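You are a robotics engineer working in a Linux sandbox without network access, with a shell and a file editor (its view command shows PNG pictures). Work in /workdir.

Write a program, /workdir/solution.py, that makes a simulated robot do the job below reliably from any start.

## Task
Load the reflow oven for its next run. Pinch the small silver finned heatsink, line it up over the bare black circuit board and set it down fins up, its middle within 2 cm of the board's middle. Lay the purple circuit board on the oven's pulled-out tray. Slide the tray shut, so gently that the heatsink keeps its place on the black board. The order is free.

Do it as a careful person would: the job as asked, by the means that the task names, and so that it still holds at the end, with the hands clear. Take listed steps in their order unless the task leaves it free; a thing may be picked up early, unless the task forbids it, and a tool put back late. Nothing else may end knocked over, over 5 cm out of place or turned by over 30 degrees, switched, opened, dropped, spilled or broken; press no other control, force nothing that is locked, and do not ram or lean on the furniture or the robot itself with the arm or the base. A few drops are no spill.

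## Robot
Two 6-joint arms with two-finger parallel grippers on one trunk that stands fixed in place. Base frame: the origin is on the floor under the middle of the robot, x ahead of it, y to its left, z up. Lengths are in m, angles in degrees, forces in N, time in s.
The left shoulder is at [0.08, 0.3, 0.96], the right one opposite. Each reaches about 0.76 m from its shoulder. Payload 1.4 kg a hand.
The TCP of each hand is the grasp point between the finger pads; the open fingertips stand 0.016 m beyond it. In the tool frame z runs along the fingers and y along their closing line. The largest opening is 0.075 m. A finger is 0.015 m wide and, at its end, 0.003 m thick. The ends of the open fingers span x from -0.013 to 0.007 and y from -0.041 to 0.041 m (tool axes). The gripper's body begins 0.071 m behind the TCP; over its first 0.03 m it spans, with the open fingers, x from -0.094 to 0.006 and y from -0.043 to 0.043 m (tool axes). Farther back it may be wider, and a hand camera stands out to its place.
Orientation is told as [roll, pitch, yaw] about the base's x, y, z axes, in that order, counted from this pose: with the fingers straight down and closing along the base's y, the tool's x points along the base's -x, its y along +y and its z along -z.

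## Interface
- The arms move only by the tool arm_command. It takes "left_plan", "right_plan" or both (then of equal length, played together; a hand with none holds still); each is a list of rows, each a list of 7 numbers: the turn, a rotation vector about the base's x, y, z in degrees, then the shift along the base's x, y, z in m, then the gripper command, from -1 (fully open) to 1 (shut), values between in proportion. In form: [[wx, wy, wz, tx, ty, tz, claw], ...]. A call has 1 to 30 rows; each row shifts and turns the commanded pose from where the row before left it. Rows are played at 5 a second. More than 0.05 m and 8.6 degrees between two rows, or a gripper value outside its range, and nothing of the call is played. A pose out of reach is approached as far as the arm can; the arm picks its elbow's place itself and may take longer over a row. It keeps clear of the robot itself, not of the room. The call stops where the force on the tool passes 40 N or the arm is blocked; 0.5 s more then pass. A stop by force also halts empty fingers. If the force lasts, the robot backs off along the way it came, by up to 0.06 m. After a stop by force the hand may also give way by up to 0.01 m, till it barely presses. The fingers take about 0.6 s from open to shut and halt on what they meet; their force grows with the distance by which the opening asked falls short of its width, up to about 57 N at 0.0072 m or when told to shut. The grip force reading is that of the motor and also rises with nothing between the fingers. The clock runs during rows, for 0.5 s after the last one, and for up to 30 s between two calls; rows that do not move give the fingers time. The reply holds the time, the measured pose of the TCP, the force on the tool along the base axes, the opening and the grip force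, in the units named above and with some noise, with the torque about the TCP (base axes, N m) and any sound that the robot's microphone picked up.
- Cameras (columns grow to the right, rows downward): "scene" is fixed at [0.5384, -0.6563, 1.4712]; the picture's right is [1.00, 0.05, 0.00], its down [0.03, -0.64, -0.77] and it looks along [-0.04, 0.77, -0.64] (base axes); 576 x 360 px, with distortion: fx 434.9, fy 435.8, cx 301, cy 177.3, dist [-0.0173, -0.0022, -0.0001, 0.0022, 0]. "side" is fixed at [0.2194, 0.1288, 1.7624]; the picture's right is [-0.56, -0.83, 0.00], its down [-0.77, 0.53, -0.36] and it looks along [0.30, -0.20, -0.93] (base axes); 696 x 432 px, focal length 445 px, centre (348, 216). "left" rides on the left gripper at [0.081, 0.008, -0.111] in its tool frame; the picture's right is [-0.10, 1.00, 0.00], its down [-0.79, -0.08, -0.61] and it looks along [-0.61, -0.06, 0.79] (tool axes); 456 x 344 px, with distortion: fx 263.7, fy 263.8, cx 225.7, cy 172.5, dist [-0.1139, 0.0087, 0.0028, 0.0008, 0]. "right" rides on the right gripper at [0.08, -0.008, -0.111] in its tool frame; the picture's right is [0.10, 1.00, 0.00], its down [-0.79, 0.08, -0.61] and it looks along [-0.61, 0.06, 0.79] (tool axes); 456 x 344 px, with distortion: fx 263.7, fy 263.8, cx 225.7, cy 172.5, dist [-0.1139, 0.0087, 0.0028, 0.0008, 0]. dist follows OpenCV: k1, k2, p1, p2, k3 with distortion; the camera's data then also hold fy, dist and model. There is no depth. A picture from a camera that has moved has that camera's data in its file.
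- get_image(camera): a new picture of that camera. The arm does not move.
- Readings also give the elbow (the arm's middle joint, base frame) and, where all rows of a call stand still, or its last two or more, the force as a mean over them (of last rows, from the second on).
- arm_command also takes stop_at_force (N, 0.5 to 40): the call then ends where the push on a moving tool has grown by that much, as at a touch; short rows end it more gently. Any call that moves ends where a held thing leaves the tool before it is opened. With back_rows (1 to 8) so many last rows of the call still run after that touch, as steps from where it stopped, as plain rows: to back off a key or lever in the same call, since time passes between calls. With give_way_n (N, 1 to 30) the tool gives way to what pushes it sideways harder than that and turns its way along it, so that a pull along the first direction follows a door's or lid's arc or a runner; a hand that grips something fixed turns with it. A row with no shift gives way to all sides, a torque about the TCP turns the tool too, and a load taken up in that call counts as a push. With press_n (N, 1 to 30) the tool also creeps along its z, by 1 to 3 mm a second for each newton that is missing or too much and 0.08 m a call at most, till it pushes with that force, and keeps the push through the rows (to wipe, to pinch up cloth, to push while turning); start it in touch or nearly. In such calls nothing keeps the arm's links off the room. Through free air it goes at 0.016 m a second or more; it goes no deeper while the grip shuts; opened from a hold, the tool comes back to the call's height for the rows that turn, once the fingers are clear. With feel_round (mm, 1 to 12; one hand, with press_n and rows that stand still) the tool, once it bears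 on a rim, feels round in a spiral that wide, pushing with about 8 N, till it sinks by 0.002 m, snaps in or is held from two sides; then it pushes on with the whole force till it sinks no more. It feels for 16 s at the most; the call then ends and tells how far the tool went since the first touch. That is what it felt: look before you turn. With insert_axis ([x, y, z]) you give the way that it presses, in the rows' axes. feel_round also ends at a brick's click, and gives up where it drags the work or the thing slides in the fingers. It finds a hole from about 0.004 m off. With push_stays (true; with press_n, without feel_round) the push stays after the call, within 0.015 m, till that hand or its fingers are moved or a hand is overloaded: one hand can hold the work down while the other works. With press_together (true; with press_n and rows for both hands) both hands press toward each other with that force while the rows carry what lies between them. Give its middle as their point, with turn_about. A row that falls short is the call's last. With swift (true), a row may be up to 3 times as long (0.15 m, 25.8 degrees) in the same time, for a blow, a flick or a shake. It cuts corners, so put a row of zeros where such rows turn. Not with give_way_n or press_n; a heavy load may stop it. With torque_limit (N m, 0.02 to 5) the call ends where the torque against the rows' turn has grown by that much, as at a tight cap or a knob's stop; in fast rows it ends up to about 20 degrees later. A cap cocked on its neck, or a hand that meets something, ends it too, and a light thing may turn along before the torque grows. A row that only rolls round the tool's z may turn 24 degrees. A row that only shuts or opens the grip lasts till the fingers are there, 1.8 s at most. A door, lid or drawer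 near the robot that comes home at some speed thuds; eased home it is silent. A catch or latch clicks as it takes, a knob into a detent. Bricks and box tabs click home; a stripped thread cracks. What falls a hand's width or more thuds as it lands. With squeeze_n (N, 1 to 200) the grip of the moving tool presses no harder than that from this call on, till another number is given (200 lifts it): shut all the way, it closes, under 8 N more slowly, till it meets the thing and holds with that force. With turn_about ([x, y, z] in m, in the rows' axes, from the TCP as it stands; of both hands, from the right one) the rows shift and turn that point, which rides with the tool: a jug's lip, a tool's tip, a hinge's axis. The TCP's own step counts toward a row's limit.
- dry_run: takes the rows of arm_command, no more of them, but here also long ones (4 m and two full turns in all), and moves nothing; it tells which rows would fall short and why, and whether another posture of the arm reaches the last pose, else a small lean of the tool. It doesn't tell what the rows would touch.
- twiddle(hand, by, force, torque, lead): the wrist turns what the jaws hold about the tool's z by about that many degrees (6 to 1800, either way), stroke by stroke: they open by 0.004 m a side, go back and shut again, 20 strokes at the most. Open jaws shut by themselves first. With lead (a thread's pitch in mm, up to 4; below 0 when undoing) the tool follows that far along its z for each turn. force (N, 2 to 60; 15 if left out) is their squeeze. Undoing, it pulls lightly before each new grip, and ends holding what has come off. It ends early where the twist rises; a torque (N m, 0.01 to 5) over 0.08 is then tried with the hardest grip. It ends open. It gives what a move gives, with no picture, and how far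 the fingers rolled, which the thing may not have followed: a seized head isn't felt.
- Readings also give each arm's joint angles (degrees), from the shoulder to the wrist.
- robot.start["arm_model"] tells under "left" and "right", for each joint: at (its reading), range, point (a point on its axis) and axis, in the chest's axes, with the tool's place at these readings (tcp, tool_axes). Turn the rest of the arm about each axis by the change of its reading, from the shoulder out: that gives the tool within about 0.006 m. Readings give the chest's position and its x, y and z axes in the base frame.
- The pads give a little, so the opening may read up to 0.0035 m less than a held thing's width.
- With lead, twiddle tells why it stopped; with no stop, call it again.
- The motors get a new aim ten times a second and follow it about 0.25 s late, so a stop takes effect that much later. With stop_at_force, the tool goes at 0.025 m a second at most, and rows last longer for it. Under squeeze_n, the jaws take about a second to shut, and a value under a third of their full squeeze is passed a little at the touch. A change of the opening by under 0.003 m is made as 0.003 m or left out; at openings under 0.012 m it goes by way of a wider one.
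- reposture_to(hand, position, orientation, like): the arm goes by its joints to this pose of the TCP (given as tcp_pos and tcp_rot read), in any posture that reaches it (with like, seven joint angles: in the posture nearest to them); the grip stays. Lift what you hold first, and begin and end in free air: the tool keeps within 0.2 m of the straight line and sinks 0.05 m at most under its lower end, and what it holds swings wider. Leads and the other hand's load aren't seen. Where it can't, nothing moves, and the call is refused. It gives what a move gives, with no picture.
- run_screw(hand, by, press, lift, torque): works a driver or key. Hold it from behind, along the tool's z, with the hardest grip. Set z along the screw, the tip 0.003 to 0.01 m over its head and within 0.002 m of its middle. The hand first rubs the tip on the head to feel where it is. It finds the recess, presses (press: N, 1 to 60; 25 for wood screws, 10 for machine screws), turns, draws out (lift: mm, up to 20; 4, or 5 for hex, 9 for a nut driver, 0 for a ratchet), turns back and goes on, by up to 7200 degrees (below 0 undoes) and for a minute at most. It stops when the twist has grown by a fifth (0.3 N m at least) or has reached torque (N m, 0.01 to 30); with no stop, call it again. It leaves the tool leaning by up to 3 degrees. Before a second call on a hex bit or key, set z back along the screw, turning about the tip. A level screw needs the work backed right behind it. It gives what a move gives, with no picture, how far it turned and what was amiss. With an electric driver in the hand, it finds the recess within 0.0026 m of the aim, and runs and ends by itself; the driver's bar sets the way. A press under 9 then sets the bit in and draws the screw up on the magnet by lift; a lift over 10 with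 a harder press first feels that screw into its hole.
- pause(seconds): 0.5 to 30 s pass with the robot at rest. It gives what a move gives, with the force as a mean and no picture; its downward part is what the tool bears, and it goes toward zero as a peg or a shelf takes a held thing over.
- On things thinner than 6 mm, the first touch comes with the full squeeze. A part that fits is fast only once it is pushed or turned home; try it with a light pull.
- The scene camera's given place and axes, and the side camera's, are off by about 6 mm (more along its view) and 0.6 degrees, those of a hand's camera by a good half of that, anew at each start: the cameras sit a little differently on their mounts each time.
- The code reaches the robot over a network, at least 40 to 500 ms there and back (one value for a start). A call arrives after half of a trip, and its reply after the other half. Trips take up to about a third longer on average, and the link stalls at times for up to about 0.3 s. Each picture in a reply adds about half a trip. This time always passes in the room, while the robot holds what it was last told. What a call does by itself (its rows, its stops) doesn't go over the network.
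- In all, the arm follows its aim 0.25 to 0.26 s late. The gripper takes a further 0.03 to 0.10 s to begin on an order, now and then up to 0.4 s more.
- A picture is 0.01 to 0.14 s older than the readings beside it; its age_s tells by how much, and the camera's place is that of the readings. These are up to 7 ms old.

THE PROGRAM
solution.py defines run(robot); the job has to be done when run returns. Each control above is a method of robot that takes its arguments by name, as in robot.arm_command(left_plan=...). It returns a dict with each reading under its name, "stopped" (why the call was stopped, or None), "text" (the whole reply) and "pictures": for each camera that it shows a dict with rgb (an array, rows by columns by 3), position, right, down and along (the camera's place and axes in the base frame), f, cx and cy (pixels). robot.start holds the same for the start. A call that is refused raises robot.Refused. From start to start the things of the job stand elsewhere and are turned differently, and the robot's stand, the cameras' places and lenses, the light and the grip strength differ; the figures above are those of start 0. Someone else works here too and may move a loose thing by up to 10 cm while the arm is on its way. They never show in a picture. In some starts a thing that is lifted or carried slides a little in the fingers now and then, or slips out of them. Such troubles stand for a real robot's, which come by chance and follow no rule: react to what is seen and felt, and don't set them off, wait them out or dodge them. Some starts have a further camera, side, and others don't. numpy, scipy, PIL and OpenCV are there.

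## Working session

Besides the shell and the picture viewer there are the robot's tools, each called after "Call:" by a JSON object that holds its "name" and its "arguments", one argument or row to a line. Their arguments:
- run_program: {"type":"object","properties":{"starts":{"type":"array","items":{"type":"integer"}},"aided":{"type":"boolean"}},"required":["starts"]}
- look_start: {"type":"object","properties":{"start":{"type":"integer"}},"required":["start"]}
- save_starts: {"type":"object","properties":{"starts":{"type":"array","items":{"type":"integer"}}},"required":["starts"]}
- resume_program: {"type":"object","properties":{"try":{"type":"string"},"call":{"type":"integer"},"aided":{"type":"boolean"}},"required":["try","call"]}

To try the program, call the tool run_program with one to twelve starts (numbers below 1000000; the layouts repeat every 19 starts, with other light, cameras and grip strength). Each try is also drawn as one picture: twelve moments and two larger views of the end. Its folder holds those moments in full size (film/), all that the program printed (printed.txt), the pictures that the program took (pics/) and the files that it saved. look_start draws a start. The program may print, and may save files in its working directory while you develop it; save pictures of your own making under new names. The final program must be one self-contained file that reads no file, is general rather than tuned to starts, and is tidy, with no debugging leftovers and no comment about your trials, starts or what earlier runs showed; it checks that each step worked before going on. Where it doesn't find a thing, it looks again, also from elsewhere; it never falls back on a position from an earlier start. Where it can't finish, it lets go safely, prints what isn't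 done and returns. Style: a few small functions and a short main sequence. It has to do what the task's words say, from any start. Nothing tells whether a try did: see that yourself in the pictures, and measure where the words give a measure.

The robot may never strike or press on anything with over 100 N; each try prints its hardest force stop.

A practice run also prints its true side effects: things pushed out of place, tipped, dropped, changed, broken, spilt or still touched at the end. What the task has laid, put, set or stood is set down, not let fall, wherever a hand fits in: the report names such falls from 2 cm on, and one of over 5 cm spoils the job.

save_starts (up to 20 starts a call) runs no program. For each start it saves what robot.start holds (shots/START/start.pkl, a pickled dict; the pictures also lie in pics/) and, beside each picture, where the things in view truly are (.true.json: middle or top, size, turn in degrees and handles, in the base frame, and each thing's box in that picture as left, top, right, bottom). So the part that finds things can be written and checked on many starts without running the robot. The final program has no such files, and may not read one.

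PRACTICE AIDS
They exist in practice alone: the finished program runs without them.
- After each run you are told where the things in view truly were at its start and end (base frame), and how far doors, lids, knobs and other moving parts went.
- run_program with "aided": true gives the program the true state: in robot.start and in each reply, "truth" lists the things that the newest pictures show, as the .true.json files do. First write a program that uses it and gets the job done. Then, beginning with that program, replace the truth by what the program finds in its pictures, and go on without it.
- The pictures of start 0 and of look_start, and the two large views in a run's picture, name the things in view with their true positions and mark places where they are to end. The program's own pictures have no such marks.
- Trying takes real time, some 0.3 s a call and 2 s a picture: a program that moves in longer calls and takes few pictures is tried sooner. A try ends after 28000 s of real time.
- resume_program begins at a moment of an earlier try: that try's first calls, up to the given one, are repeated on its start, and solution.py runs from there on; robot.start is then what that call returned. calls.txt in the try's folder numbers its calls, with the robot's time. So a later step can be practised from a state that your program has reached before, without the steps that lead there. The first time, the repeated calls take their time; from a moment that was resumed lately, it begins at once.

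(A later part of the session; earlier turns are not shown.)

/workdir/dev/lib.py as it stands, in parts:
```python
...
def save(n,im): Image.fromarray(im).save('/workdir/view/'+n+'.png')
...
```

```bash
cd /workdir/dev && cat p2_vision.py
```

```text
# ---------------------------------------------------------------- pictures

def sample(image, pixels, outside=0.0):
    flat = pixels.reshape(-1, pixels.shape[-2], 2).astype(np.float32)
    values = cv2.remap(image, flat, None, cv2.INTER_LINEAR, borderValue=outside)
    return values.reshape(pixels.shape[:-1] + image.shape[2:])


def hidden(points, eye, boxes):
    """Which points are hidden from the eye by one of the boxes."""
    sight = eye - points + 1e-9
    blocked = np.zeros(points.shape[:-1], bool)
    for low, high, *_ in boxes:
        a, b = (np.add(low, 4e-4) - points) / sight, (np.add(high, -4e-4) - points) / sight
        enter, leave = np.minimum(a, b).max(-1), np.maximum(a, b).min(-1)
        blocked |= (enter < leave) & (leave > 0) & (enter < 1)
    return blocked


def outline(boxes, eye):
    """Visible points on the boxes' silhouettes, with the edge's direction, the inward direction and the tint."""
    rows = []
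    for low, high, tint in boxes:
        corners, facing = np.array([low, high]), np.array([eye < low, eye > high])
        for a, i, j in itertools.product(range(3), (0, 1), (0, 1)):
            b, c = (a + 1) % 3, (a + 2) % 3
            if facing[i, b] != facing[j, c]:
                away = np.hypot(corners[i, b] - eye[b], corners[j, c] - eye[c])
                first, last = np.arctan2([low[a] + 0.005 - eye[a], high[a] - 0.005 - eye[a]], away)
                order, inward = np.argsort([a, b, c]), np.array([0, 1 - 2 * i, 1 - 2 * j])
                for t in eye[a] + away * np.tan(np.arange(first, last, 0.014)):
                    rows.append([*np.array([t, corners[i, b], corners[j, c]])[order], *np.eye(3)[a], *inward[order], *tint])
    rows = np.array(rows)
    return np.split(rows[~hidden(rows[:, :3], eye, boxes + KEEP_OUT)], [3, 6, 9], 1)


class View:
    """A picture with its camera's place and axes in the cell frame."""

    def __init__(self, picture, eye, axes):
        rgb = np.sqrt(picture["rgb"].astype(np.float32) / 255)
        grain = rgb[..., 0] - cv2.GaussianBlur(rgb[..., 0], (0, 0), 1.5)
        self.image = np.dstack([cv2.GaussianBlur(rgb, (0, 0), 0.7), cv2.GaussianBlur(abs(grain), (0, 0), 1.5)])
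        self.free = np.ones(rgb.shape[:2], np.float32)
        self.focal = np.array([picture["f"], picture.get("fy", picture["f"])])
        self.centre = np.array([picture["cx"], picture["cy"]])
        self.lens = picture.get("dist", np.zeros(5))
        self.eye, self.axes, self.registered = eye, axes, True

    def project(self, points):
        local = (points - self.eye) @ self.axes
        x, y = np.moveaxis(local[..., :2] / np.maximum(local[..., 2:], 1e-3), -1, 0)
        k1, k2, p1, p2 = self.lens[:4]
        r2 = np.minimum(x * x + y * y, 2.5)
        gain = 1 + r2 * (k1 + r2 * k2)
        bent = [x * gain + 2 * p1 * x * y + p2 * (r2 + 2 * x * x), y * gain + p1 * (r2 + 2 * y * y) + 2 * p2 * x * y]
        return np.stack(bent, -1) * self.focal + self.centre

    def cover(self, points, radius):
        """Leaves the convex hull of the points, widened by the radius, out of all measurements."""
        depth = (points - self.eye) @ self.axes[:, 2]
        if depth.min() > 0.01:
            filled = points[:, None, None] + np.linspace(0, 1, 4)[:, None] * (points - points[:, None])[:, :, None]
            hull = cv2.convexHull(self.project(filled.reshape(-1, 3)).clip(-2000, 2000).astype(np.int32))
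            cv2.fillConvexPoly(self.free, hull, 0)
            cv2.polylines(self.free, [hull], True, 0, int(2 * radius * self.focal[0] / depth.mean()) + 2)

    def rectify(self, points, blockers):
        """The picture's channels at a grid of points; not a number where they cannot be seen."""
        pixels = self.project(points)
        shade = hidden(points[::4, ::4], self.eye, blockers).astype(np.float32)
        unseen = (sample(self.free, pixels) < 0.99) | (cv2.resize(shade, points.shape[1::-1]) > 0)
        return np.where(unseen[..., None], np.float32("nan"), sample(self.image, pixels))

    def sharpness(self, points):
        """How finely a level surface is pictured at these points; about 1 for the fixed cameras."""
        distance = np.linalg.norm(points - self.eye, axis=-1)
        return np.float32((self.focal[0] / distance / 450) ** 2 * abs(self.eye[2] - points[..., 2]) / distance)

    def moved(self, error, pivot):
        """This view with its camera shifted, and turned about the pivot, by the error."""
        view, turn = copy.copy(self), Rotation.from_rotvec(error[3:]).as_matrix()
        view.eye, view.axes = pivot + error[:3] + turn @ (self.eye - pivot), turn @ self.axes
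        return view

    def edge_table(self, boxes, pivot, reach):
        """Scans across the boxes' outline, up to reach pixels to either side.

        Returns how each outline point moves across with the camera's error, how exact it is, and for each
        step of its scan the nearest edge: where that lies, how clear it is, and whether the spot is in view.
        """
        points, along, inward, tints = outline(boxes, self.eye)
        near = ((abs(self.project(points) - self.centre) < self.centre + reach).all(1)
                & ((points - self.eye) @ self.axes[:, 2] > 0.03))
        points, along, inward, tints = points[near], along[near], inward[near], tints[near]
        pixels = self.project(points)
        tangent = self.project(points + 0.001 * along) - pixels
        tangent /= np.linalg.norm(tangent, axis=1, keepdims=True) + 1e-9
        normal = tangent[:, ::-1] * [1, -1]
        normal *= np.sign(((self.project(points + 0.001 * inward) - pixels) * normal).sum(1, keepdims=True))
        slope = np.stack([((self.moved(1e-4 * step, pivot).project(points) - pixels) * normal).sum(1) / 1e-4
                          for step in np.eye(6)], 1)
        noise = np.hypot(0.8, 0.0012 * self.focal[0] / np.linalg.norm(points - self.eye, axis=1))

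        steps = np.arange(-reach, reach + 0.1, 0.5)
        lines = pixels[:, None] + steps[:, None] * normal[:, None]
        profile = np.mean([sample(self.image, lines + k * tangent[:, None]) for k in (-2, 0, 2)], 0)
        rise = np.roll(profile, -2, 1) - np.roll(profile, 2, 1)
        clear = np.maximum((rise * tints[:, None]).sum(-1), 0.3 * np.linalg.norm(rise[..., :3], axis=-1))
        visible = (ndimage.minimum_filter1d(sample(self.free, lines), 7, 1, mode="constant") > 0.99)
        peaks = visible & (clear > 0.02) & (clear == ndimage.maximum_filter1d(clear, 7, 1))
        _, (rows, nearest) = ndimage.distance_transform_edt(~peaks, (1e4, 1), return_indices=True)
        clarity = np.tanh(clear[rows, nearest] / 0.06) * peaks.any(1, keepdims=True)
        return slope, noise, np.stack([steps[nearest], clarity * visible, visible])

    def register(self, boxes, pivot, doubt):
        """Fits the boxes' outline to the picture's edges from many first guesses of the camera's error.

        Returns the corrected view, the error (a shift, and a turn about the pivot) and its covariance;
        if the edges do not fit, the view is left as it is and marked as not registered.
        """
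        prior, error = np.linalg.inv(doubt), np.zeros(6)
        for reach, spread, scales in ((70, 1.5, (12, 8, 5, 3, 2, 1.5, 1)), (16, 0.3, (3, 2, 1.5, 1, 1)), (6, 0, (1, 1))):
            slope, noise, table = self.moved(error, pivot).edge_table(boxes, pivot, reach)
            tries = error + spread * RANDOM.multivariate_normal(np.zeros(6), doubt, 400 if spread else 1)
            tries[0] = error
            for scale in scales:
                across = (tries - error) @ slope.T
                edge, clarity, visible = table[:, range(len(slope)), (2 * (across + reach) + 0.5).clip(0, 4 * reach).astype(int)]
                match = clarity / (1 + ((edge - across) / (scale * noise)) ** 2) ** 2
                merit = 0.3 * (match - 0.2 * visible).sum(1) - 0.5 * (tries @ prior * tries).sum(1)
                weight = 0.3 * match / (scale * noise ** 2)
                certainty = np.einsum("tn,ni,nj->tij", weight, slope, slope, optimize=True) + prior
                pull = (weight * (edge - across)) @ slope - tries @ prior
                tries = tries + np.linalg.solve(certainty, pull[..., None])[..., 0]
            best = merit.argmax()
            error = tries[best]
        self.fit = int(match[best].sum()), int(visible[best].sum()), error @ prior @ error
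        self.registered = match[best].sum() > max(10, 0.25 * visible[best].sum())
        if not self.registered:
            return self, np.zeros(6), doubt
        return self.moved(error, pivot), error, np.linalg.inv(certainty[best])

    def measure(self, marks, place, blockers):
        """Fits fine marks near a place, in distance and tilt too.

        Returns where their middle seems to be, the rotation vector from the place's pose to theirs, and the match.
        """
        middle = place[:3] + [0, 0, marks[0][0]]
        pairs = np.hstack([np.dstack([[inner, outer], np.full((2, len(inner)), z - marks[0][0])])
                           for z, _, inner, outer in marks])
        pairs, tints = turn_z(pairs, place[3]), np.vstack([[tint] * len(inner) for _, tint, inner, _ in marks])
        visible = ((sample(self.free, self.project(middle + pairs)) > 0.99)
                   & ~hidden(middle + pairs, self.eye, blockers)).all(0)
        if visible.mean() < 0.45:
            return middle, np.zeros(3), 0.0
        pairs, tints = pairs[:, visible], tints[visible]
        sight = (middle - self.eye) / np.linalg.norm(middle - self.eye)
        across = np.cross(sight, (0, 0, 1)) / np.hypot(*sight[:2])
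        slides = np.array([across, np.cross(across, sight), sight])

        def match(fits, enough):
            turns = Rotation.from_rotvec(fits[:, 3:]).as_matrix().transpose(0, 2, 1)
            points = (middle + fits[:, :3] @ slides)[:, None, None] + pairs @ turns[:, None]
            colours = sample(self.image, self.project(points))
            return np.tanh(((colours[:, 0] - colours[:, 1]) * tints).sum(-1) / enough).mean(1)

        def cost(fits):
            plausible = 3 * (fits[:, 3:5] ** 2).sum(1) + 20 * fits[:, 2] ** 2
            return plausible - match(fits, 0.08)

        play = np.array([0.014, 0.011, 0.018, 0.01, 0.01, 0.1])
        fit, _ = optimise(cost, -play, play, 5000, 5, [np.zeros(6)])
        play = np.array([0.002, 0.002, 0.008, 0.07, 0.07, 0.05])
        fit, _ = optimise(lambda fits: cost(fits) - match(fits, 0.25), fit - play, fit + play, 600, 10, [fit])
        return middle + fit[:3] @ slides, fit[3:], match(fit[None], 0.04)[0]


def mark(x, y, z, tint, gap=0.003, step=0.008):
    """A level rectangle that stands out in its tint, as pairs of points just inside and outside its border."""
    inner, outer = [], []
    for axis, (span, other) in enumerate(((x, y), (y, x))):
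        count = max(1, round((other[1] - other[0]) / step))
        inset = min(gap, (span[1] - span[0]) / 2)
        for t, (edge, sign) in itertools.product(np.arange(0.5, count) / count, zip(span, (1, -1))):
            along = other[0] + t * (other[1] - other[0])
            inner.append(np.roll([edge + sign * inset, along], axis))
            outer.append(np.roll([edge - sign * gap, along], axis))
    return z, tint, np.array(inner), np.array(outer)


def search(views, marks, zone, level, yaws, blockers=(), pitch=0.005):
    """The places in the zone where the marks match the views, each with its quality (0 to 1), best first."""
    size = max(np.linalg.norm(outer, axis=1).max() for *_, outer in marks) + 0.015
    cell_size = pitch / 4
    corner = np.array([zone[0][0], zone[1][0]]) - size
    plane = np.stack(np.meshgrid(*[np.arange(low - size, high + size, cell_size) for low, high in zone]), -1)
    groups = []
    for z in sorted({m[0] for m in marks}):
        points = np.dstack([plane, np.full(plane.shape[:2], level + z)])
        plans = [view.rectify(points, blockers) for view in views]
        for tint in sorted({m[1] for m in marks if m[0] == z}):
            pairs = np.stack([np.vstack([m[k] for m in marks if m[:2] == (z, tint)]) for k in (2, 3)])
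            groups.append((pairs, [plan @ np.float32(tint) for plan in plans]))

    def match(spots, yaw, thin=1):
        at = ((spots - corner) / cell_size).astype(np.float32)[:, None]
        c, s = np.cos(np.radians(yaw))[..., None], np.sin(np.radians(yaw))[..., None]
        weights = [view.sharpness(np.c_[spots, np.full(len(spots), level)])[:, None] for view in views]
        evidence, seen, count = 0, 0, 0
        for pairs, layers in groups:
            inner, outer = (at + np.float32(np.stack([c * x - s * y, s * x + c * y], -1) / cell_size)
                            for x, y in pairs[:, ::thin].transpose(0, 2, 1))
            total, heard = 0, 1e-9
            for layer, weight in zip(layers, weights):
                contrast = np.tanh((sample(layer, inner, np.nan) - sample(layer, outer, np.nan)) / 0.08)
                visible = np.isfinite(contrast)
                total = total + weight * np.where(visible, np.maximum(contrast, 0.6 * contrast), 0)
                heard = heard + weight * visible
            evidence, seen = evidence + (total / heard).sum(1), seen + (heard > 1e-6).sum(1)
            count += inner.shape[1]
        return evidence / np.maximum(seen, 0.8 * count)

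    spots = grid(*[np.arange(low, high + 1e-6, pitch) for low, high in zone])
    coarse = np.array([match(spots, np.array(yaw), 3) for yaw in yaws])
    found, play = [], np.array([1.5 * pitch, 1.5 * pitch, abs(yaws[1] - yaws[0])])
    for _ in range(8):
        k, i = np.unravel_index(coarse.argmax(), coarse.shape)
        seed = np.r_[spots[i], yaws[k]]
        (x, y, yaw), cost = optimise(lambda p: -match(p[:, :2], p[:, 2]), seed - play, seed + play, 200, 5, [seed])
        found.append((np.array([x, y, level, wrap(yaw)]), -cost))
        coarse[np.ix_(abs(wrap(yaws - yaws[k])) < 40, np.linalg.norm(spots - spots[i], axis=1) < 0.02)] = -1
    return sorted(found, key=lambda candidate: -candidate[1])


# ---------------------------------------------------------------- the parts

@dataclass
class Grip:
    """A way to pinch a part, in the part's frame."""
    point: tuple        # where the pads close
    heading: float      # the hand's yaw
    width: float
    opening: float      # of the fingers on their way in
    height: float       # of the fingertips over the part's foot
    play: float         # how far the pinch may move toward the hand

    @property
    def release(self):
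        return self.width + 0.02


@dataclass(eq=False)
class Part:
    name: str
    size: tuple
    marks: list         # to find it by
    details: list       # to measure it by from nearby
    grips: list
    ridges: list        # whatever stands high enough to be pinched, as (x range, y range, top)
    clear: float        # a match of its marks that nothing else comes up to
    proof: float        # the same for its details
    period: float = 360
    grain: tuple = (0, 0, 0)                        # the direction in which its details follow closely
    place: np.ndarray = None
    base: "Part" = None                             # what it belongs on, if not the bare tray
    misses: list = field(default_factory=list)      # places where it seemed to be, but could not be got

    @property
    def yaws(self):
        return np.arange(0, self.period, 12.0)

    def missed(self, place):
        return sum(np.linalg.norm(place[:2] - miss[:2]) < 0.025 for miss in self.misses)

    def points(self, places, counts=(3, 3, 2)):
        """A grid of points through the part's box, for each place."""
        spans = [np.linspace(-s / 2, s / 2, n) for s, n in zip(self.size[:2], counts)]
        local = grid(*spans, np.linspace(0, self.size[2], counts[2]))
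        return places[..., None, :3] + turn_z(local, places[..., 3:])

    def ridge_points(self):
        tops = [grid(*[np.linspace(a, b, round((b - a) / 0.002) + 1) for a, b in spans], [top - 0.001])
                for *spans, top in self.ridges]
        return self.place[:3] + turn_z(np.vstack(tops), self.place[3])

    def distance(self, points):
        length, width, height = self.size
        box = (-length / 2, -width / 2, 0), (length / 2, width / 2, height)
        return box_distance(turn_z(points - self.place[:3], -self.place[3]), [box])


def disc(x, y, z, tint, gap, count):
    """A round spot of 2.8 mm radius, given as a mark is."""
    ring = turn_z([1, 0, 0], np.arange(count) * 360 / count)[:, :2]
    return z, tint, (x, y) + (0.0028 - gap) * ring, (x, y) + (0.0028 + gap) * ring


def make_heatsink():
    top, fins = 0.022, np.linspace(-0.02425, 0.02425, 10)
    flanks, ends = grid(fins, np.linspace(-0.016, 0.016, 4)), grid(fins, (-0.0188, 0.0188))
    details = [(top, WHITE, flanks, flanks + (step, 0)) for step in (-0.0022, 0.0022)]
    outermost = grid(fins[[0, -1]], np.linspace(-0.016, 0.016, 16))
    details += [(top, WHITE, ends, ends * (1, 1.13))] * 2 + [(top, WHITE, outermost, outermost * (11 / 9, 1))]
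    grips = [Grip((0, 0, 0), heading, 0.04, 0.064, 0.007, 0.012) for heading in (0, 180)]
    grips += [Grip((0, 0, 0), heading, 0.05, 0.072, 0.007, 0.008) for heading in (90, 270)]
    body = (-0.025, 0.025), (-0.02, 0.02), top
    marks = [mark(*body, FINNED, 0.0035, 0.004)]
    return Part("heatsink", (0.05, 0.04, top), marks, details, grips, [body], 0.62, 0.68, 180, (1, 0, 0))


def make_boards():
    top, corners = BOARD_THICKNESS, grid((-0.04, 0.04), (-0.025, 0.025))
    pads = [disc(x, y, top, GOLD, 0.0022, 4) for x, y in corners]
    fine_pads = [disc(x, y, top, YELLOW, 0.0011, 12) for x, y in corners]
    rows = [((-0.0135, 0.0135), y) for y in ((0.012, 0.018), (-0.018, -0.012))]
    black = Part("black board", (0.09, 0.06, top),
                 pads + [mark(*row, top, GOLD, 0.0025) for row in rows] +
                 [mark((-0.045, 0.045), (-0.03, 0.03), top, DARK, 0.002, 0.01),
                  mark((-0.032, 0.017), (-0.028, -0.02), top, GOLD, 0.002, 0.012)],
                 fine_pads + [mark(*row, top, YELLOW, 0.0012, 0.004) for row in rows], [], [], 0.38, 0.68)
    block = (-0.032, 0.017), (0.0175, 0.0275), 0.0135, GREEN
    header, capacitors = ((-0.042, -0.034), (-0.017, 0.012), 0.01), ((0.019, 0.036), (0.005, 0.011), 0.013)
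    purple = Part("purple board", (0.09, 0.06, 0.014),
                  pads + [mark((-0.045, 0.045), (-0.03, 0.03), top, PURPLE, 0.0025), mark(*block, 0.004, 0.005),
                          mark((-0.031, 0.017), (-0.027, -0.017), top, GOLD, 0.002, 0.012)] +
                  [disc(x, 0.008, 0.013, WHITE, 0.0022, 4) for x in (0.022, 0.033)],
                  fine_pads + [disc(0.032, -0.018, top, YELLOW, 0.0011, 8), mark(*block, 0.0012, 0.007),
                               mark((-0.045, 0.045), (-0.03, 0.03), top, PURPLE, 0.002, 0.008)],
                  [Grip((-0.006, 0.0225, 0), heading, 0.01, 0.032, 0.004, 0.012) for heading in (0, 180)] +
                  [Grip((-0.038, -0.0025, 0), heading, 0.008, 0.032, 0.003, 0.004) for heading in (90, 270)],
                  [block[:3], header, capacitors], 0.4, 0.6)
    return black, purple
```

```bash
cd /workdir/dev && cat p3_robot.py p9_debug.py pre_resume.py pre_stop.py; cat sumry.py
```

```text
# ---------------------------------------------------------------- the cell as seen, and the hands

NO_LOAD = np.zeros((0, 3))


class Setback(Exception):
    """A step did not work out; the job may go on after a fresh look."""


def camera_pose(picture):
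    axes = np.array([picture["right"], picture["down"], picture["along"]]).T
    return np.array(picture["position"]), Rotation.from_matrix(axes).as_matrix()


class Cell:
    """Where the oven stands, what lies around it, and the cameras and hands that work there."""

    def __init__(self, robot, origin):
        self.robot, self.origin = robot, origin[:3]
        self.turn = Rotation.from_euler("z", origin[3], degrees=True).as_matrix()
        self.slid = 0.0
        self.parts = self.heatsink, self.black, self.purple = make_heatsink(), *make_boards()
        self.heatsink.base = self.black
        self.hands = [Hand(self, "left", 1), Hand(self, "right", -1)]
        self.cameras = {name: None for name in FIXED_CAMERAS if name in robot.start["pictures"]}

    def from_base(self, points):
        return (points - self.origin) @ self.turn

    def to_base(self, points):
        return points @ self.turn.T + self.origin

    def on_drawer(self, *boxes):
        """The boxes as far as the drawer has slid."""
        step = [self.slid, 0, 0]
        return [(np.add(low, step), np.add(high, step), tint) for low, high, tint in boxes]

    def tray(self):
        """The low and high corner of what is out of the oven of the tray's top."""
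        return np.add(TRAY[0][:2], (self.slid, 0)), np.array(TRAY[1][:2])

    def landmarks(self):
        return LANDMARKS + OVEN_FRONT + self.on_drawer(PANEL, TRAY, WINDOW)

    def fixtures(self):
        return LANDMARKS + KEEP_OUT + self.on_drawer(PANEL, TRAY, HANDLE)

    def distance(self, points, skip=()):
        """From each point to the nearest fixture or part, the space under the tray, or the robot's trunk."""
        hollow = UNDER_TRAY if UNDER_RIM in skip else UNDER_RIM
        boxes = self.fixtures() + self.on_drawer(hollow) + [self.from_base(np.array(TRUNK))]
        gaps = [part.distance(points) for part in self.parts if part.place is not None and part not in skip]
        return np.min([box_distance(points, boxes), *gaps], 0)

    def snap(self, camera):
        return self.robot.get_image(camera=camera)["pictures"][camera]

    def mask_arms(self, view, owner=None):
        for hand in self.hands:
            for hull in hand_hulls(hand.opening) + ([hand.load] if len(hand.load) else []):
                view.cover(hand.tcp + hull @ hand.axes.T, 0.003 if hand is owner else 0.008)
            if hand is not owner:
                for ends, radius in hand.limbs():
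                    view.cover(np.array(ends), radius)

    def look(self):
        """Fresh views from the fixed cameras; each is registered to the landmarks once."""
        views = []
        for name, pose in self.cameras.items():
            picture = self.snap(name)
            eye, axes = camera_pose(picture)
            view = View(picture, *(pose or (self.from_base(eye), self.turn.T @ axes)))
            self.mask_arms(view)
            if pose is None:
                view = view.register(self.landmarks(), view.eye, CAMERA_DOUBT)[0]
                self.cameras[name] = (view.eye, view.axes) if view.registered else None
            views.append(view)
        return views


class Hand:
    """One arm. Its readings are corrected by what its camera sees of the landmarks."""

    def __init__(self, cell, name, side):
        self.cell, self.name, self.side = cell, name, side
        self.shift, self.twist, self.doubt = np.zeros(3), np.eye(3), FIRST_DOUBT
        self.claw, self.load, self.poor_views = -1.0, NO_LOAD, []
        self.read(cell.robot.start)

    def read(self, reply):
        turn = Rotation.from_euler("xyz", reply[self.name + "_tcp_rot"], degrees=True).as_matrix()
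        self.tcp = self.cell.from_base(np.array(reply[self.name + "_tcp_pos"])) + self.shift
        self.axes = self.twist @ self.cell.turn.T @ turn @ FINGERS_DOWN
        self.elbow = self.cell.from_base(np.array(reply[self.name + "_elbow"]))
        self.opening = reply[self.name + "_opening"]

    @property
    def pose(self):
        yaw, roll, pitch = Rotation.from_matrix(self.axes @ FINGERS_DOWN).as_euler("ZXY", degrees=True)
        return np.r_[self.tcp, yaw, -pitch, roll]

    def arm(self, tcp, axes):
        """The reserve of reach and the arm's balls for true tool poses."""
        cell = self.cell
        reserve, centres, radii = arm_posture(self.side, cell.to_base(tcp - self.shift), cell.turn @ self.twist.T @ axes)
        return reserve, cell.from_base(centres) + self.shift, radii

    def limbs(self):
        """The arm as (end points, radius) of capsules."""
        motor, _, knuckle, _ = self.arm(self.tcp, self.axes)[1]
        wrist, palm, eye = self.tcp + np.array([WRIST, [-0.044, 0, -0.1], EYE]) @ self.axes.T
        shoulder = self.cell.from_base(np.array([0.08, 0.3 * self.side, 0.96]))
        return [((shoulder, self.elbow), 0.06), ((self.elbow, knuckle), 0.055), ((knuckle, wrist, motor), 0.05),
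                ((wrist, palm), 0.04), ((palm, eye), 0.025)]

    def gaps(self, poses, opening, skip=(), landing=False):
        """For each pose the clearances of hand, load and arm, and last the reserve of reach.

        At a landing the fingertips are meant to be near what is under them, so they count as raised.
        """
        tcp, axes = poses[..., :3], tool_axes(poses)
        reserve, centres, radii = self.arm(tcp, axes)
        balls = hand_balls(self.side, opening)
        ends = fingertips(opening) if landing else np.vstack([fingertips(opening), self.load])
        points = tcp[..., None, :] + np.vstack([balls[:, :3], ends]) @ np.swapaxes(axes, -1, -2)
        points[..., len(balls):, 2] += 0.02 * landing
        gaps = self.cell.distance(np.concatenate([points, centres], -2), skip)
        return np.concatenate([gaps - np.r_[balls[:, 3], np.zeros(len(ends)), radii], reserve[..., None] / 2 - 0.002], -1)

    def look(self):
        """A view from the hand's camera, registered to the landmarks."""
        picture = self.cell.snap(self.name)
        eye, axes = camera_pose(picture)
        lever = self.cell.from_base(eye) + self.shift - self.tcp
        view = View(picture, self.tcp + self.twist @ lever, self.twist @ self.cell.turn.T @ axes)
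        self.cell.mask_arms(view, self)
        view, error, doubt = view.register(self.cell.landmarks(), self.tcp, self.doubt + LEAST_DOUBT)
        self.correct(error, doubt)
        return view

    def correct(self, error, doubt):
        turn = Rotation.from_rotvec(error[3:]).as_matrix()
        self.shift, self.twist, self.doubt = self.shift + error[:3], turn @ self.twist, doubt
        self.tcp, self.axes = self.tcp + error[:3], turn @ self.axes

    def align(self, point, tilt, eye, expected, play):
        """Corrects the hand by a level surface that seemed, from the eye, to lie at this point and tilt.

        The surface may itself be off sideways by the play, or by more if the surprise is large. Returns where it lies.
        """
        surprise, sight = np.r_[expected - point, -tilt[:2]], (point - eye) / np.linalg.norm(point - eye)
        wander = max(play, surprise[:2] @ surprise[:2] / 0.04) ** 2
        noise = np.diag([wander + 1e-6, wander + 1e-6, 1e-6, 0.02 ** 2, 0.02 ** 2])
        noise[:3, :3] += 0.0025 ** 2 * np.outer(sight, sight)
        slope, doubt = np.eye(6)[:5], 4 * self.doubt + LEAST_DOUBT
        slope[:3, 3:] = np.cross(point - self.tcp, np.eye(3))
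        trust = np.linalg.inv(slope @ doubt @ slope.T + noise)
        gain = doubt @ slope.T @ trust
        self.correct(gain @ surprise, doubt - gain @ slope @ doubt)
        return expected[:2] - wander * (trust @ surprise)[:2]

    def play(self, rows, **options):
        """Plays rows of [turn, shift] in the base frame; raises a setback if the arm is stopped."""
        for first in range(0, len(rows), 30):
            plan = [[*map(float, row), self.claw] for row in rows[first:first + 30]]
            before = self.pose
            try:
                reply = self.cell.robot.arm_command(**{self.name + "_plan": plan}, **options)
            except self.cell.robot.Refused as refusal:
                raise Setback(f"a move of the {self.name} arm was refused: {refusal}") from refusal
            for hand in self.cell.hands:
                hand.read(reply)
            self.doubt = self.doubt + DRIFT * stride(self.pose - before)
            if reply["stopped"]:
                raise Setback(f"the {self.name} arm was stopped: {reply['stopped']}")

    def move(self, change, speed):
        """Commands a straight move by this change of pose, counted from where the hand is now."""
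        count = int(np.ceil(stride(change) / (0.2 * speed) + 1e-6))
        path = self.pose + np.minimum(np.arange(count + 2) / count, 1)[:, None] * change
        axes = self.cell.turn @ self.twist.T @ tool_axes(path)
        turns = Rotation.from_matrix(axes[1:] @ axes[:-1].transpose(0, 2, 1)).as_rotvec(degrees=True)
        self.play(np.c_[turns, np.diff(path[:, :3], axis=0) @ self.cell.turn.T])

    def reach(self, pose, within=0.003, speed=0.06):
        """Goes straight to the pose, making up for what the soft joints fall short; backs off if it is held up."""
        start, strain = self.pose, np.zeros(6)
        for _ in range(4):
            if stride(pose - self.pose, 600) < within:
                return
            self.move(pose - self.pose, speed)
            strain += pose - self.pose
            if np.linalg.norm(strain[:3]) > 0.034:
                back = start - self.pose
                self.move(back * min(1, 0.03 / stride(back + 1e-6)) - strain, 0.06)
                raise Setback(f"the {self.name} hand was held up on its way")

    def glide(self, start, end, skip, speed):
        """Follows a straight leg, in pieces that are the shorter the less room there is."""
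        room = self.gaps(np.linspace(start, end, 16), self.opening, skip)[:, :-1].min()
        if room < 0.03 and stride(end - start) > max(1.5 * room, 0.02):
            self.glide(start, (start + end) / 2, skip, speed)
            self.glide((start + end) / 2, end, skip, speed)
        else:
            self.reach(end, np.clip(0.35 * room, 0.003, 0.012), speed)

    def travel(self, goal, skip=(), speed=0.1):
        """Goes to the pose by a route that keeps clear of everything but the skipped parts."""
        start = self.pose
        blend = np.clip(1 - abs(np.linspace(0, 3, 34)[:, None] - np.arange(4)), 0, 1)

        def corners(bends):
            return np.linspace(start, goal, 4) + np.pad(bends.reshape(-1, 2, 5), ((0, 0), (1, 1), (0, 1)))

        def cost(bends):
            poses = blend @ corners(bends)
            gaps = self.gaps(poses, self.opening, skip)
            danger = 2 * risk(gaps, 0.009)
            if len(self.load):      # carried low and over the bench, in case it slips
                height = box_distance(poses[..., :3], [BENCH, TRAY])
                danger += care * (height - 0.045).clip(0) + 100 * (-0.15 - poses[..., 0]).clip(0)
            length = (stride(np.diff(poses, axis=1)) * (1 + danger[:, 1:] + danger[:, :-1])).sum(1)
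            return length + 500 * (enough + 0.003 - gaps.min((1, 2))).clip(0)

        at_start, at_goal = self.gaps(np.array([start, goal]), self.opening, skip).min(1)
        enough = min(at_start - 0.003, max(at_goal, 0) - 0.003, 0.004)
        for least_play, effort, care in ((0.03, 200, 150), (0.08, 400, 50), (0.15, 800, 0)):
            play = min(least_play + stride(goal - start), 0.15) * np.array([1, 1, 1, 250, 200] * 2)
            bends, _ = optimise(cost, -play, play, effort, 12, [np.zeros(10), play * ([0, 0, 0.5, 0, 0] * 2)])
            route = corners(bends)[0]
            if self.gaps(blend @ route, self.opening, skip).min() > enough:
                for leg in zip(route, route[1:]):
                    self.glide(*leg, skip, speed)
                return
        raise Setback(f"no clear way for the {self.name} hand")

    def creep(self, goal, way, give, step=0.004, speed=0.012, leeway=0.0):
        """Feels its way to the goal along a direction, step by step, steering back if it strays beyond the leeway.

        A touch shows as command that does not turn into motion. Stops when that adds up to give, and returns it.
        """
        way, wound = np.array(way, float), 0.0
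        while wound < give:
            gap = goal - self.pose
            ahead = gap[:3] @ way
            if ahead < 0.001:
                break
            length, before = np.clip(ahead, step / 2, step), self.tcp
            aside = gap - np.r_[ahead * way, 0, 0, 0]
            aside *= max(1 - leeway / (stride(aside) + 1e-9), 0) * (0.5 if wound < 0.003 else 0.2)
            self.move(aside + np.r_[length * way, 0, 0, 0], speed)
            moved = (self.tcp - before) @ way
            wound = 0.0 if moved > 0.6 * length else wound + length - moved
        return wound

    def set_opening(self, opening, **options):
        self.claw = 1 - 2 * opening / MAX_OPENING
        self.play(np.zeros((3, 6)), **options)

    def park(self):
        home = self.cell.from_base(np.array([0.28, 0.33 * self.side, 1.05]))
        if np.linalg.norm(home - self.tcp) > 0.03:
            self.travel(np.r_[home, 0, 20, 0], speed=0.15)


def stride(change, degrees=200):
    """The size of a change of pose in metres, with so many degrees counting as one."""
    return np.sqrt((change[..., :3] ** 2).sum(-1) + (change[..., 3:] ** 2).sum(-1) / degrees ** 2)


def shifted(x, y, z):
    return np.array([x, y, z, 0, 0, 0])


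# ---------------------------------------------------------------- development only
import pickle, time, traceback
np.set_printoptions(suppress=True, linewidth=200, precision=3)
LOG, NOTES, T = [], [], {}
def note(*a):
    NOTES.append(f"[{len(LOG)}] " + " ".join(str(x) for x in a))
def mm(v): return np.round(np.asarray(v) * 1000).astype(int)
def ps(p): return f"{mm(p[:3])}{np.round(p[3:]).astype(int)}"
class Spy:
    def __init__(s, robot):
        s.robot, s.start, s.Refused = robot, dict(robot.start), robot.Refused
        if HIDE_SIDE: s.start["pictures"] = {k: v for k, v in s.start["pictures"].items() if k != "side"}
        LOG.append(("start", {}, dict(s.start))); s.truth(s.start)
    def truth(s, r):
        for t in r.get("truth", []) or []: T[t["name"]] = t
    def __getattr__(s, n):
        def call(**kw):
            r = getattr(s.robot, n)(**kw); LOG.append((n, kw, dict(r))); s.truth(r)
            if r.get("stopped"): note("STOPPED", r["stopped"])
            for k in r:
                if "out of reach" in k or "sound" in k or "heard" in k: note("!!", k, r[k])
            return r
        return call
VIEWS = []
def wrapfn(obj, name, after):
    f = getattr(obj, name) if not isinstance(obj, dict) else obj[name]
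    def g(*a, **k):
        r = f(*a, **k); after(r, *a, **k); return r
    obj.__setitem__(name, g) if isinstance(obj, dict) else setattr(obj, name, g)
G = globals()
def _reg(r, v, boxes, pivot, doubt):
    VIEWS[-1] = r[0]
    note("  reg", v.registered, v.fit[0], "/", v.fit[1], f"chi{v.fit[2]:.0f}", mm(r[1][:3]), np.degrees(r[1][3:]).round(1), "sd", (np.sqrt(np.diag(r[2]))[:3] * 1000).round(1))
wrapfn(View, "register", _reg)
def _mask(r, cell, view, owner=None):
    view.call = len(LOG) - 1; VIEWS.append(view); view.slid = cell.slid
wrapfn(Cell, "mask_arms", _mask)
SEARCHES = []
def tru(name):
    tn = {"heatsink": "heatsink", "black board": "bare bus board", "purple board": "lighting board"}.get(name)
    if tn in T and "reflow oven tray" in T0:
        return "true " + ps(np.r_[np.array(T[tn]["centre"]) - np.array(T0["reflow oven tray"]["top"]) * [1, 1, 0], T[tn]["yaw"]])
    return ""
def _search(r, views, marks, zone, level, *a, **k):
    name = next((p.name for p in CELL[0].parts if p.marks is marks), "?") if CELL else "cell"
    second = next((q for p, q in r if np.linalg.norm(p[:2] - r[0][0][:2]) > 0.025), 0); r = r[0]
    SEARCHES.append((name, [getattr(v, "call", -1) for v in views], zone, level, r))
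    if (len(views) > 1 or zone[0][1] - zone[0][0] > 0.1) and (r[1] > 0.3 or name == "black board"):
        note("  search", name[:5], len(views), "views", ps(r[0]), f"q{r[1]:.2f} next{second:.2f}", tru(name))
wrapfn(G, "search", _search)
FITS = []
wrapfn(View, "measure", lambda r, v, *a: FITS.append(r))
def _measure(r, hand, part, view, lead=None):
    if not r:
        note("  measure", part.name[:5], r, f"q{max(f[2] for f in FITS[-2:]):.2f}", ps(part.place if lead is None else lead), tru(part.name)); return
    m, t, q = max(FITS[-2:], key=lambda f: f[2]); d = np.linalg.norm(m - view.eye)
    note("  measure", part.name[:5], r, f"q{q:.2f} dep{np.degrees(np.arcsin((view.eye[2] - m[2]) / d)):.0f} d{d * 100:.0f} moved", mm(np.r_[part.place[:2], part.place[2] + part.details[0][0]] - m), np.degrees(t[:2]).round(1), ps(part.place), tru(part.name))
wrapfn(G, "measure", _measure)
_print = print
def print(*a):
    _print(*a); note("PRINT", *a)
CELL, T0 = [], {}
wrapfn(G, "find_cell", lambda r, robot: (CELL.append(r), T0.update(T)))
wrapfn(G, "choose_transfer", lambda t, *a: note("plan", t.hand.name, t.part.name, "TUG" if isinstance(t, Tug) else "base" if t.base else "free", "head", t.grip.heading, t.settings, f"cost {t.cost:.2f}", "gaps", mm(t.gaps(t.pick_poses(t.settings), t.grip.opening).min()), mm(t.shift[:2] if isinstance(t, Tug) else t.gaps(t.put_poses(t.settings), t.grip.release).min())))
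wrapfn(G, "draw_out", lambda r, t: note("drawn", ps(t.part.place), tru(t.part.name)))
GAPS = []
wrapfn(Hand, "glide", lambda r, h, s, e, skip, speed: GAPS.append(h.gaps(h.pose, h.opening, skip)[:-1].min()))
wrapfn(Hand, "travel", lambda r, h, goal, *a, **k: (note("travel", h.name, ps(goal), "off", ps(h.pose - goal), "least", mm(min(GAPS))), GAPS.clear()))
wrapfn(G, "lift", lambda r, h, part: note("lift", ps(h.pose), ps(part.place), tru(part.name)))
wrapfn(Hand, "creep", lambda r, h, goal, way, *a, **k: note("creep", h.name, way, "off", ps(h.pose - goal), "wound", mm(r)))
wrapfn(G, "lower", lambda r, h, pose, above, depth: note("lower", h.name, ps(pose), "off", ps(h.pose - pose)))
wrapfn(Hand, "set_opening", lambda r, h, o, **k: note("opening", h.name, mm(o), "->", mm(h.opening)))
HIDE_SIDE = False
_run = run
def run(robot):
    t0 = time.process_time()
    try:
        _run(Spy(robot))
    except Exception:
        note(traceback.format_exc()); print(traceback.format_exc()[-150:])
    note("END", *[n[:5] + " " + tru(n) for n in ("heatsink", "black board", "purple board")])
    print("calls", len(LOG), "cpu", round(time.process_time() - t0))
    open("notes.txt", "w").write("\n".join(NOTES) + "\n")
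    pickle.dump(dict(log=LOG, searches=SEARCHES, origin=(CELL[0].origin, CELL[0].turn) if CELL else None,
                     views={v.call: (v.eye, v.axes, np.packbits(v.free > 0.5), v.slid, v.registered) for v in VIEWS}), open("log.pkl", "wb"))

class Resumed:
    def __init__(s, robot):
        s.robot, s.Refused = robot, robot.Refused
        st = dict(robot.arm_command(left_plan=[[0, 0, 0, -0.012, 0.006, 0.02, -1]] * 6, right_plan=[[0, 0, 0, 0, 0, 0, -1]] * 6))
        st["pictures"], truth = {}, []
        for n in FIXED_CAMERAS:
            try: r = robot.get_image(camera=n)
            except robot.Refused: continue
            st["pictures"][n] = r["pictures"][n]; truth += r.get("truth") or []
        st["truth"] = truth; s.start = st
    def __getattr__(s, n): return getattr(s.robot, n)
_run2 = run
def run(robot): _run2(Resumed(robot))

COUNT = [0]
_approach = approach
def approach(cell, part):
    COUNT[0] += 1
    if COUNT[0] > 4: raise RuntimeError("enough")
    t = _approach(cell, part)
    print(type(t).__name__, tru(part.name))
    if not isinstance(t, Tug): raise RuntimeError("free")
    return t
_creep = Hand.creep
def creep(h, *a, **k):
    r = _creep(h, *a, **k); h.cell.snap(h.name); return r
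Hand.creep = creep
import sys,glob,re,pickle,numpy as np
for d in sorted(glob.glob(f'/workdir/runs/{sys.argv[1]}_*')):
    N=open(d+'/notes.txt').read(); L=pickle.load(open(d+'/log.pkl','rb'))
    end=[l for l in N.split('\n') if ' END ' in l][0]
    v=[np.array(a.split()+[b],float) for a,b in re.findall(r'true \[(.*?)\]\[(.*?)\]',end)]
    s=d.split('/')[-1]+(' side' if 'side' in L['log'][0][2]['pictures'] else ' ----')
    if len(v)==3:
        h,b,p=v; c,sn=np.cos(np.radians(p[3])),np.sin(np.radians(p[3])); ex=45*abs(c)+30*abs(sn); ey=45*abs(sn)+30*abs(c)
        s+=f" heat off {np.linalg.norm(h[:2]-b[:2]):.0f} z{h[2]:.0f} purp margin {min(102-abs(p[0]-200)-ex,150-abs(p[1])-ey):.0f} z{p[2]:.0f}"
    F=max(np.linalg.norm(r.get(k+'_contact_force',[0])) for _,_,r in L['log'] for k in('left','right'))
    s+=f" Fmax {F:.0f} unreg {N.count('reg False')} least {min(map(int,re.findall(r'least (-?\d+)',N)))} measF {len(re.findall('measure ..... False',N))}"
    s+=' '+' '.join(re.sub(r' (!!|PRINT)','',l)[:70] for l in N.split('\n') if re.search(r'!!|STOPPED|PRINT (?!calls|Done)',l))
    print(s)
```

```bash
cd /workdir/runs && ls | tail -20 && grep -v "^\[[0-9]*\]   reg" 025_start4/notes.txt | cut -c1-200 | head -80; ls 025_start4 025_start4/pics | head -80
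```

```text
013_start4
014_start8
015_start8
016_start13
016_start21
016_start37
016_start4
017_start113
017_start114
017_start119
017_start125
018_start13
019_start15
020_start4
021_start4
022_start51
023_start14
024_start14
025_start4
026_start51
[1]   search cell 2 views [485 104   0][1] q0.67 next0.28 
[4] travel left [-202  229 1050][ 0 20  0] off [-2  0 -5][0 0 0] least 57
[8]   search ? 4 views [ 3 -2  0][0] q0.65 next0.26 
[11] travel left [ -5 213 934][-60  42   0] off [3 4 2][0 0 1] least 48
[12]   search purpl 1 views [-37 128 850][-107] q0.61 next0.27 true [-37 128 857][-107]
[12]   measure purpl True q0.74 dep28 d24 moved [ 0 -2 -3] [0.4 0.8] [-37 129 850][-107] true [-37 128 857][-107]
[12]   search heats 4 views [ -1   7 888][35] q0.39 next0.27 true [ -84 -356  861][-10]
[12]   search heats 4 views [ -84 -355  850][-12] q0.78 next0.46 true [ -84 -356  861][-10]
[12]   search black 4 views [  7  16 886][-49] q0.53 next0.14 true [  6  16 887][-49]
[12] plan left purple board TUG head 0 [ 0.049  0.044 90.048  0.     0.   ] cost 0.36 gaps 10 [ 0 45]
[15] travel left [-39 150 946][27 11  0] off [0 1 8][1 1 0] least 41
[16]   measure purpl False q0.00 [-37 129 850][-107] true [-37 128 857][-107]
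[16] PRINT Looking again: the purple board is not where it seemed to be.
[19] travel left [-202  229 1050][ 0 20  0] off [-3  1 -4][0 0 0] least 49
[23]   search ? 4 views [ 2 -3  0][0] q0.65 next0.27 
[23]   search purpl 4 views [-37 128 850][-106] q0.30 next0.20 true [-37 128 857][-107]
[26] travel left [ -9 214 933][-62  41   0] off [1 2 1][0 0 0] least 44
[27]   search purpl 1 views [-37 127 850][-107] q0.56 next0.25 true [-37 128 857][-107]
[27]   measure purpl True q0.69 dep28 d24 moved [ 0 -1 -3] [-0.1  1.1] [-38 128 850][-107] true [-37 128 857][-107]
[27]   search heats 4 views [ -1   6 888][32] q0.40 next0.27 true [ -84 -356  861][-10]
[27]   search heats 4 views [ -84 -356  850][-7] q0.77 next0.46 true [ -84 -356  861][-10]
[27]   search black 4 views [  6  17 886][-50] q0.53 next0.15 true [  6  16 887][-49]
[27] plan left purple board TUG head 0 [ 0.049  0.044 90.01   0.     0.   ] cost 0.37 gaps 10 [ 0 45]
[30] travel left [-31 211 935][-12  20   0] off [3 0 3][0 1 0] least 40
[31]   measure purpl True q0.89 dep45 d22 moved [-3  3  5] [ 0.1 -1.3] [-36 126 850][-105] true [-37 128 857][-107]
[32] opening left 64 -> 64
[41] travel left [-22 165 910][90  0  0] off [-1  0 -2][0 0 0] least 9
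[42]   measure purpl False q0.00 [-36 126 850][-105] true [-37 128 857][-107]
[43] opening left 75 -> 75
[43] plan left purple board TUG head 0 [ 0.047  0.044 90.038  0.     0.   ] cost 0.40 gaps 9 [ 0 45]
[53] travel left [-18 207 934][-24  25   0] off [0 0 1][0 0 0] least 10
[54]   measure purpl True q0.93 dep46 d22 moved [-1  1  7] [ 1.  -0.8] [-37 127 850][-106] true [-37 128 857][-107]
[55] opening left 64 -> 64
[62] travel left [-25 166 910][90  0  0] off [ 0  0 -1][0 0 0] least 11
[63]   measure purpl False q0.00 [-37 127 850][-106] true [-37 128 857][-107]
[63] PRINT Tug true [-37 128 857][-107]
[76] creep left [ 0.  0. -1.] off [ 0  0 -3][0 0 0] wound 0
[78] opening left 0 -> 0
[88] creep left [0. 1. 0.] off [0 1 1][0 0 0] wound 0
[90] opening left 64 -> 64
[93] opening left 75 -> 75
[93] drawn [-37 172 850][-106] true [-41 126 857][-105]
[99] travel left [-202  229 1050][ 0 20  0] off [-1  1  3][0 0 0] least 38
[103]   search ? 4 views [ 2 -3  0][0] q0.64 next0.29 
[106] travel left [-21 233 938][-43  28   0] off [0 1 2][0 0 0] least 42
[107]   search purpl 1 views [-40 126 850][-105] q0.53 next0.29 true [-41 126 857][-105]
[107]   measure purpl False q0.42 [-37 172 850][-106] true [-41 126 857][-105]
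[107]   measure purpl True q0.86 dep35 d26 moved [ 0 -1 -1] [ 1.7 -0.9] [-39 125 850][-105] true [-41 126 857][-105]
[107]   search heats 4 views [ -1   7 888][34] q0.42 next0.27 true [ -84 -356  861][-10]
[107]   search heats 4 views [ -84 -357  850][173] q0.78 next0.46 true [ -84 -356  861][-10]
[107]   search black 4 views [  6  16 886][-48] q0.53 next0.18 true [  6  16 887][-49]
[107] plan left purple board TUG head 0 [ 0.05   0.044 90.094  0.     0.   ] cost 0.44 gaps 8 [ 0 45]
[110] travel left [-30 186 938][-16  18   0] off [2 0 7][0 1 0] least 39
[111]   measure purpl False q0.00 [-39 125 850][-105] true [-41 126 857][-105]
[111] PRINT Looking again: the purple board is not where it seemed to be.
[114] travel left [-202  229 1050][ 0 20  0] off [-4 -1 -4][ 1 -1  0] least 46
[118]   search ? 4 views [ 2 -3  0][0] q0.64 next0.27 
[121] travel left [ -4 199 933][-69  44   0] off [0 2 3][0 0 0] least 39
[122]   search purpl 1 views [-43 123 850][-105] q0.59 next0.30 true [-41 126 857][-105]
[122]   measure purpl True q0.72 dep27 d24 moved [ 0  1 -1] [-0.4  1. ] [-42 124 850][-106] true [-41 126 857][-105]
[122]   search heats 4 views [ -1   7 888][31] q0.41 next0.28 true [ -84 -356  861][-10]
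[122]   search heats 4 views [ -84 -357  850][-6] q0.79 next0.46 true [ -84 -356  861][-10]
[122]   search black 4 views [  7  16 886][-49] q0.53 next0.19 true [  6  16 887][-49]
[122] plan right heatsink base head 0 [-2.412  0.007 40.099  0.527  0.     0.    65.256  3.565 -0.766  0.416] cost 1.29 gaps 17 16
[125] travel left [-202  229 1050][ 0 20  0] off [-1  2 -1][0 0 0] least 57
[128] travel right [-113 -352  938][-10  30   0] off [-1  0 -2][0 0 0] least 51
[129]   measure heats True q1.00 dep38 d20 moved [ 1 -3 -1] [0.1 0.5] [ -84 -355  850][-11] true [ -84 -356  861][-10]
[130] opening right 64 -> 64
[132] travel right [-119 -348  914][-13  40   0] off [ 0  0 -1][0 0 0] least 29
[133]   measure heats True q0.77 dep24 d18 moved [ 2 -2 -2] [0.5 0.5] [ -84 -354  850][-10] true [ -84 -356  861][-10]
[133] PRINT Transfer true [ -84 -356  861][-10]
[133] Traceback (most recent call last):
  File "solution.py", line 1462, in run
    _run(Spy(robot))
    ~~~~^^^^^^^^^^^^
  File "solution.py", line 1376, in run
    undone = [f"the {part.name} is not in place" for part in load_tray(cell)]
                                                             ~~~~~~~~~^^^^^^
  File "solution.py", line 1313, in load_tray
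    transfer = approach(cell, min(parts, key=lambda part: len(part.misses) // 2))
025_start4:
calls.txt
film
film.png
log.pkl
notes.txt
pics
printed.txt
solution.py

025_start4/pics:
033_left.json
033_left.png
035_scene.json
035_scene.png
036_side.json
036_side.png
041_left.json
041_left.png
042_right.json
042_right.png
043_scene.json
043_scene.png
044_side.json
044_side.png
050_left.json
050_left.png
056_left.json
056_left.png
061_left.json
061_left.png
062_right.json
062_right.png
063_scene.json
063_scene.png
064_side.json
064_side.png
069_left.json
069_left.png
075_left.json
075_left.png
089_left.json
089_left.png
104_left.json
104_left.png
114_left.json
114_left.png
130_left.json
130_left.png
144_left.json
144_left.png
156_left.json
156_left.png
157_right.json
157_right.png
158_scene.json
158_scene.png
159_side.json
159_side.png
163_left.json
163_left.png
168_left.json
168_left.png
172_left.json
172_left.png
173_right.json
173_right.png
174_scene.json
174_scene.png
175_side.json
175_side.png
179_left.json
179_left.png
187_right.json
187_right.png
192_right.json
192_right.png
```

```bash
cd /workdir/runs/025_start4 && python -c "
from PIL import Image
ims=[Image.open(f'pics/{n}_left.png') for n in ('104','114','130','144')]
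W=Image.new('RGB',(456*2,344*2))
for i,m in enumerate(ims): W.paste(m,((i%2)*456,(i//2)*344))
W=W.resize((1368,1032)); W.save('/tmp/a.png')"; ls film; cat printed.txt | head -20
```

```text
00_43s.png
01_55s.png
02_66s.png
03_90s.png
04_106s.png
05_133s.png
06_152s.png
07_182s.png
08_215s.png
09_251s.png
10_286s.png
11_322s.png
Looking again: the purple board is not where it seemed to be.
Tug true [-37 128 857][-107]
Looking again: the purple board is not where it seemed to be.
Transfer true [ -84 -356  861][-10]
2, in approach
    if not isinstance(t, Tug): raise RuntimeError("free")
                               ^^^^^^^^^^^^^^^^^^^^^^^^^^
RuntimeError: free

calls 133 cpu 59
```

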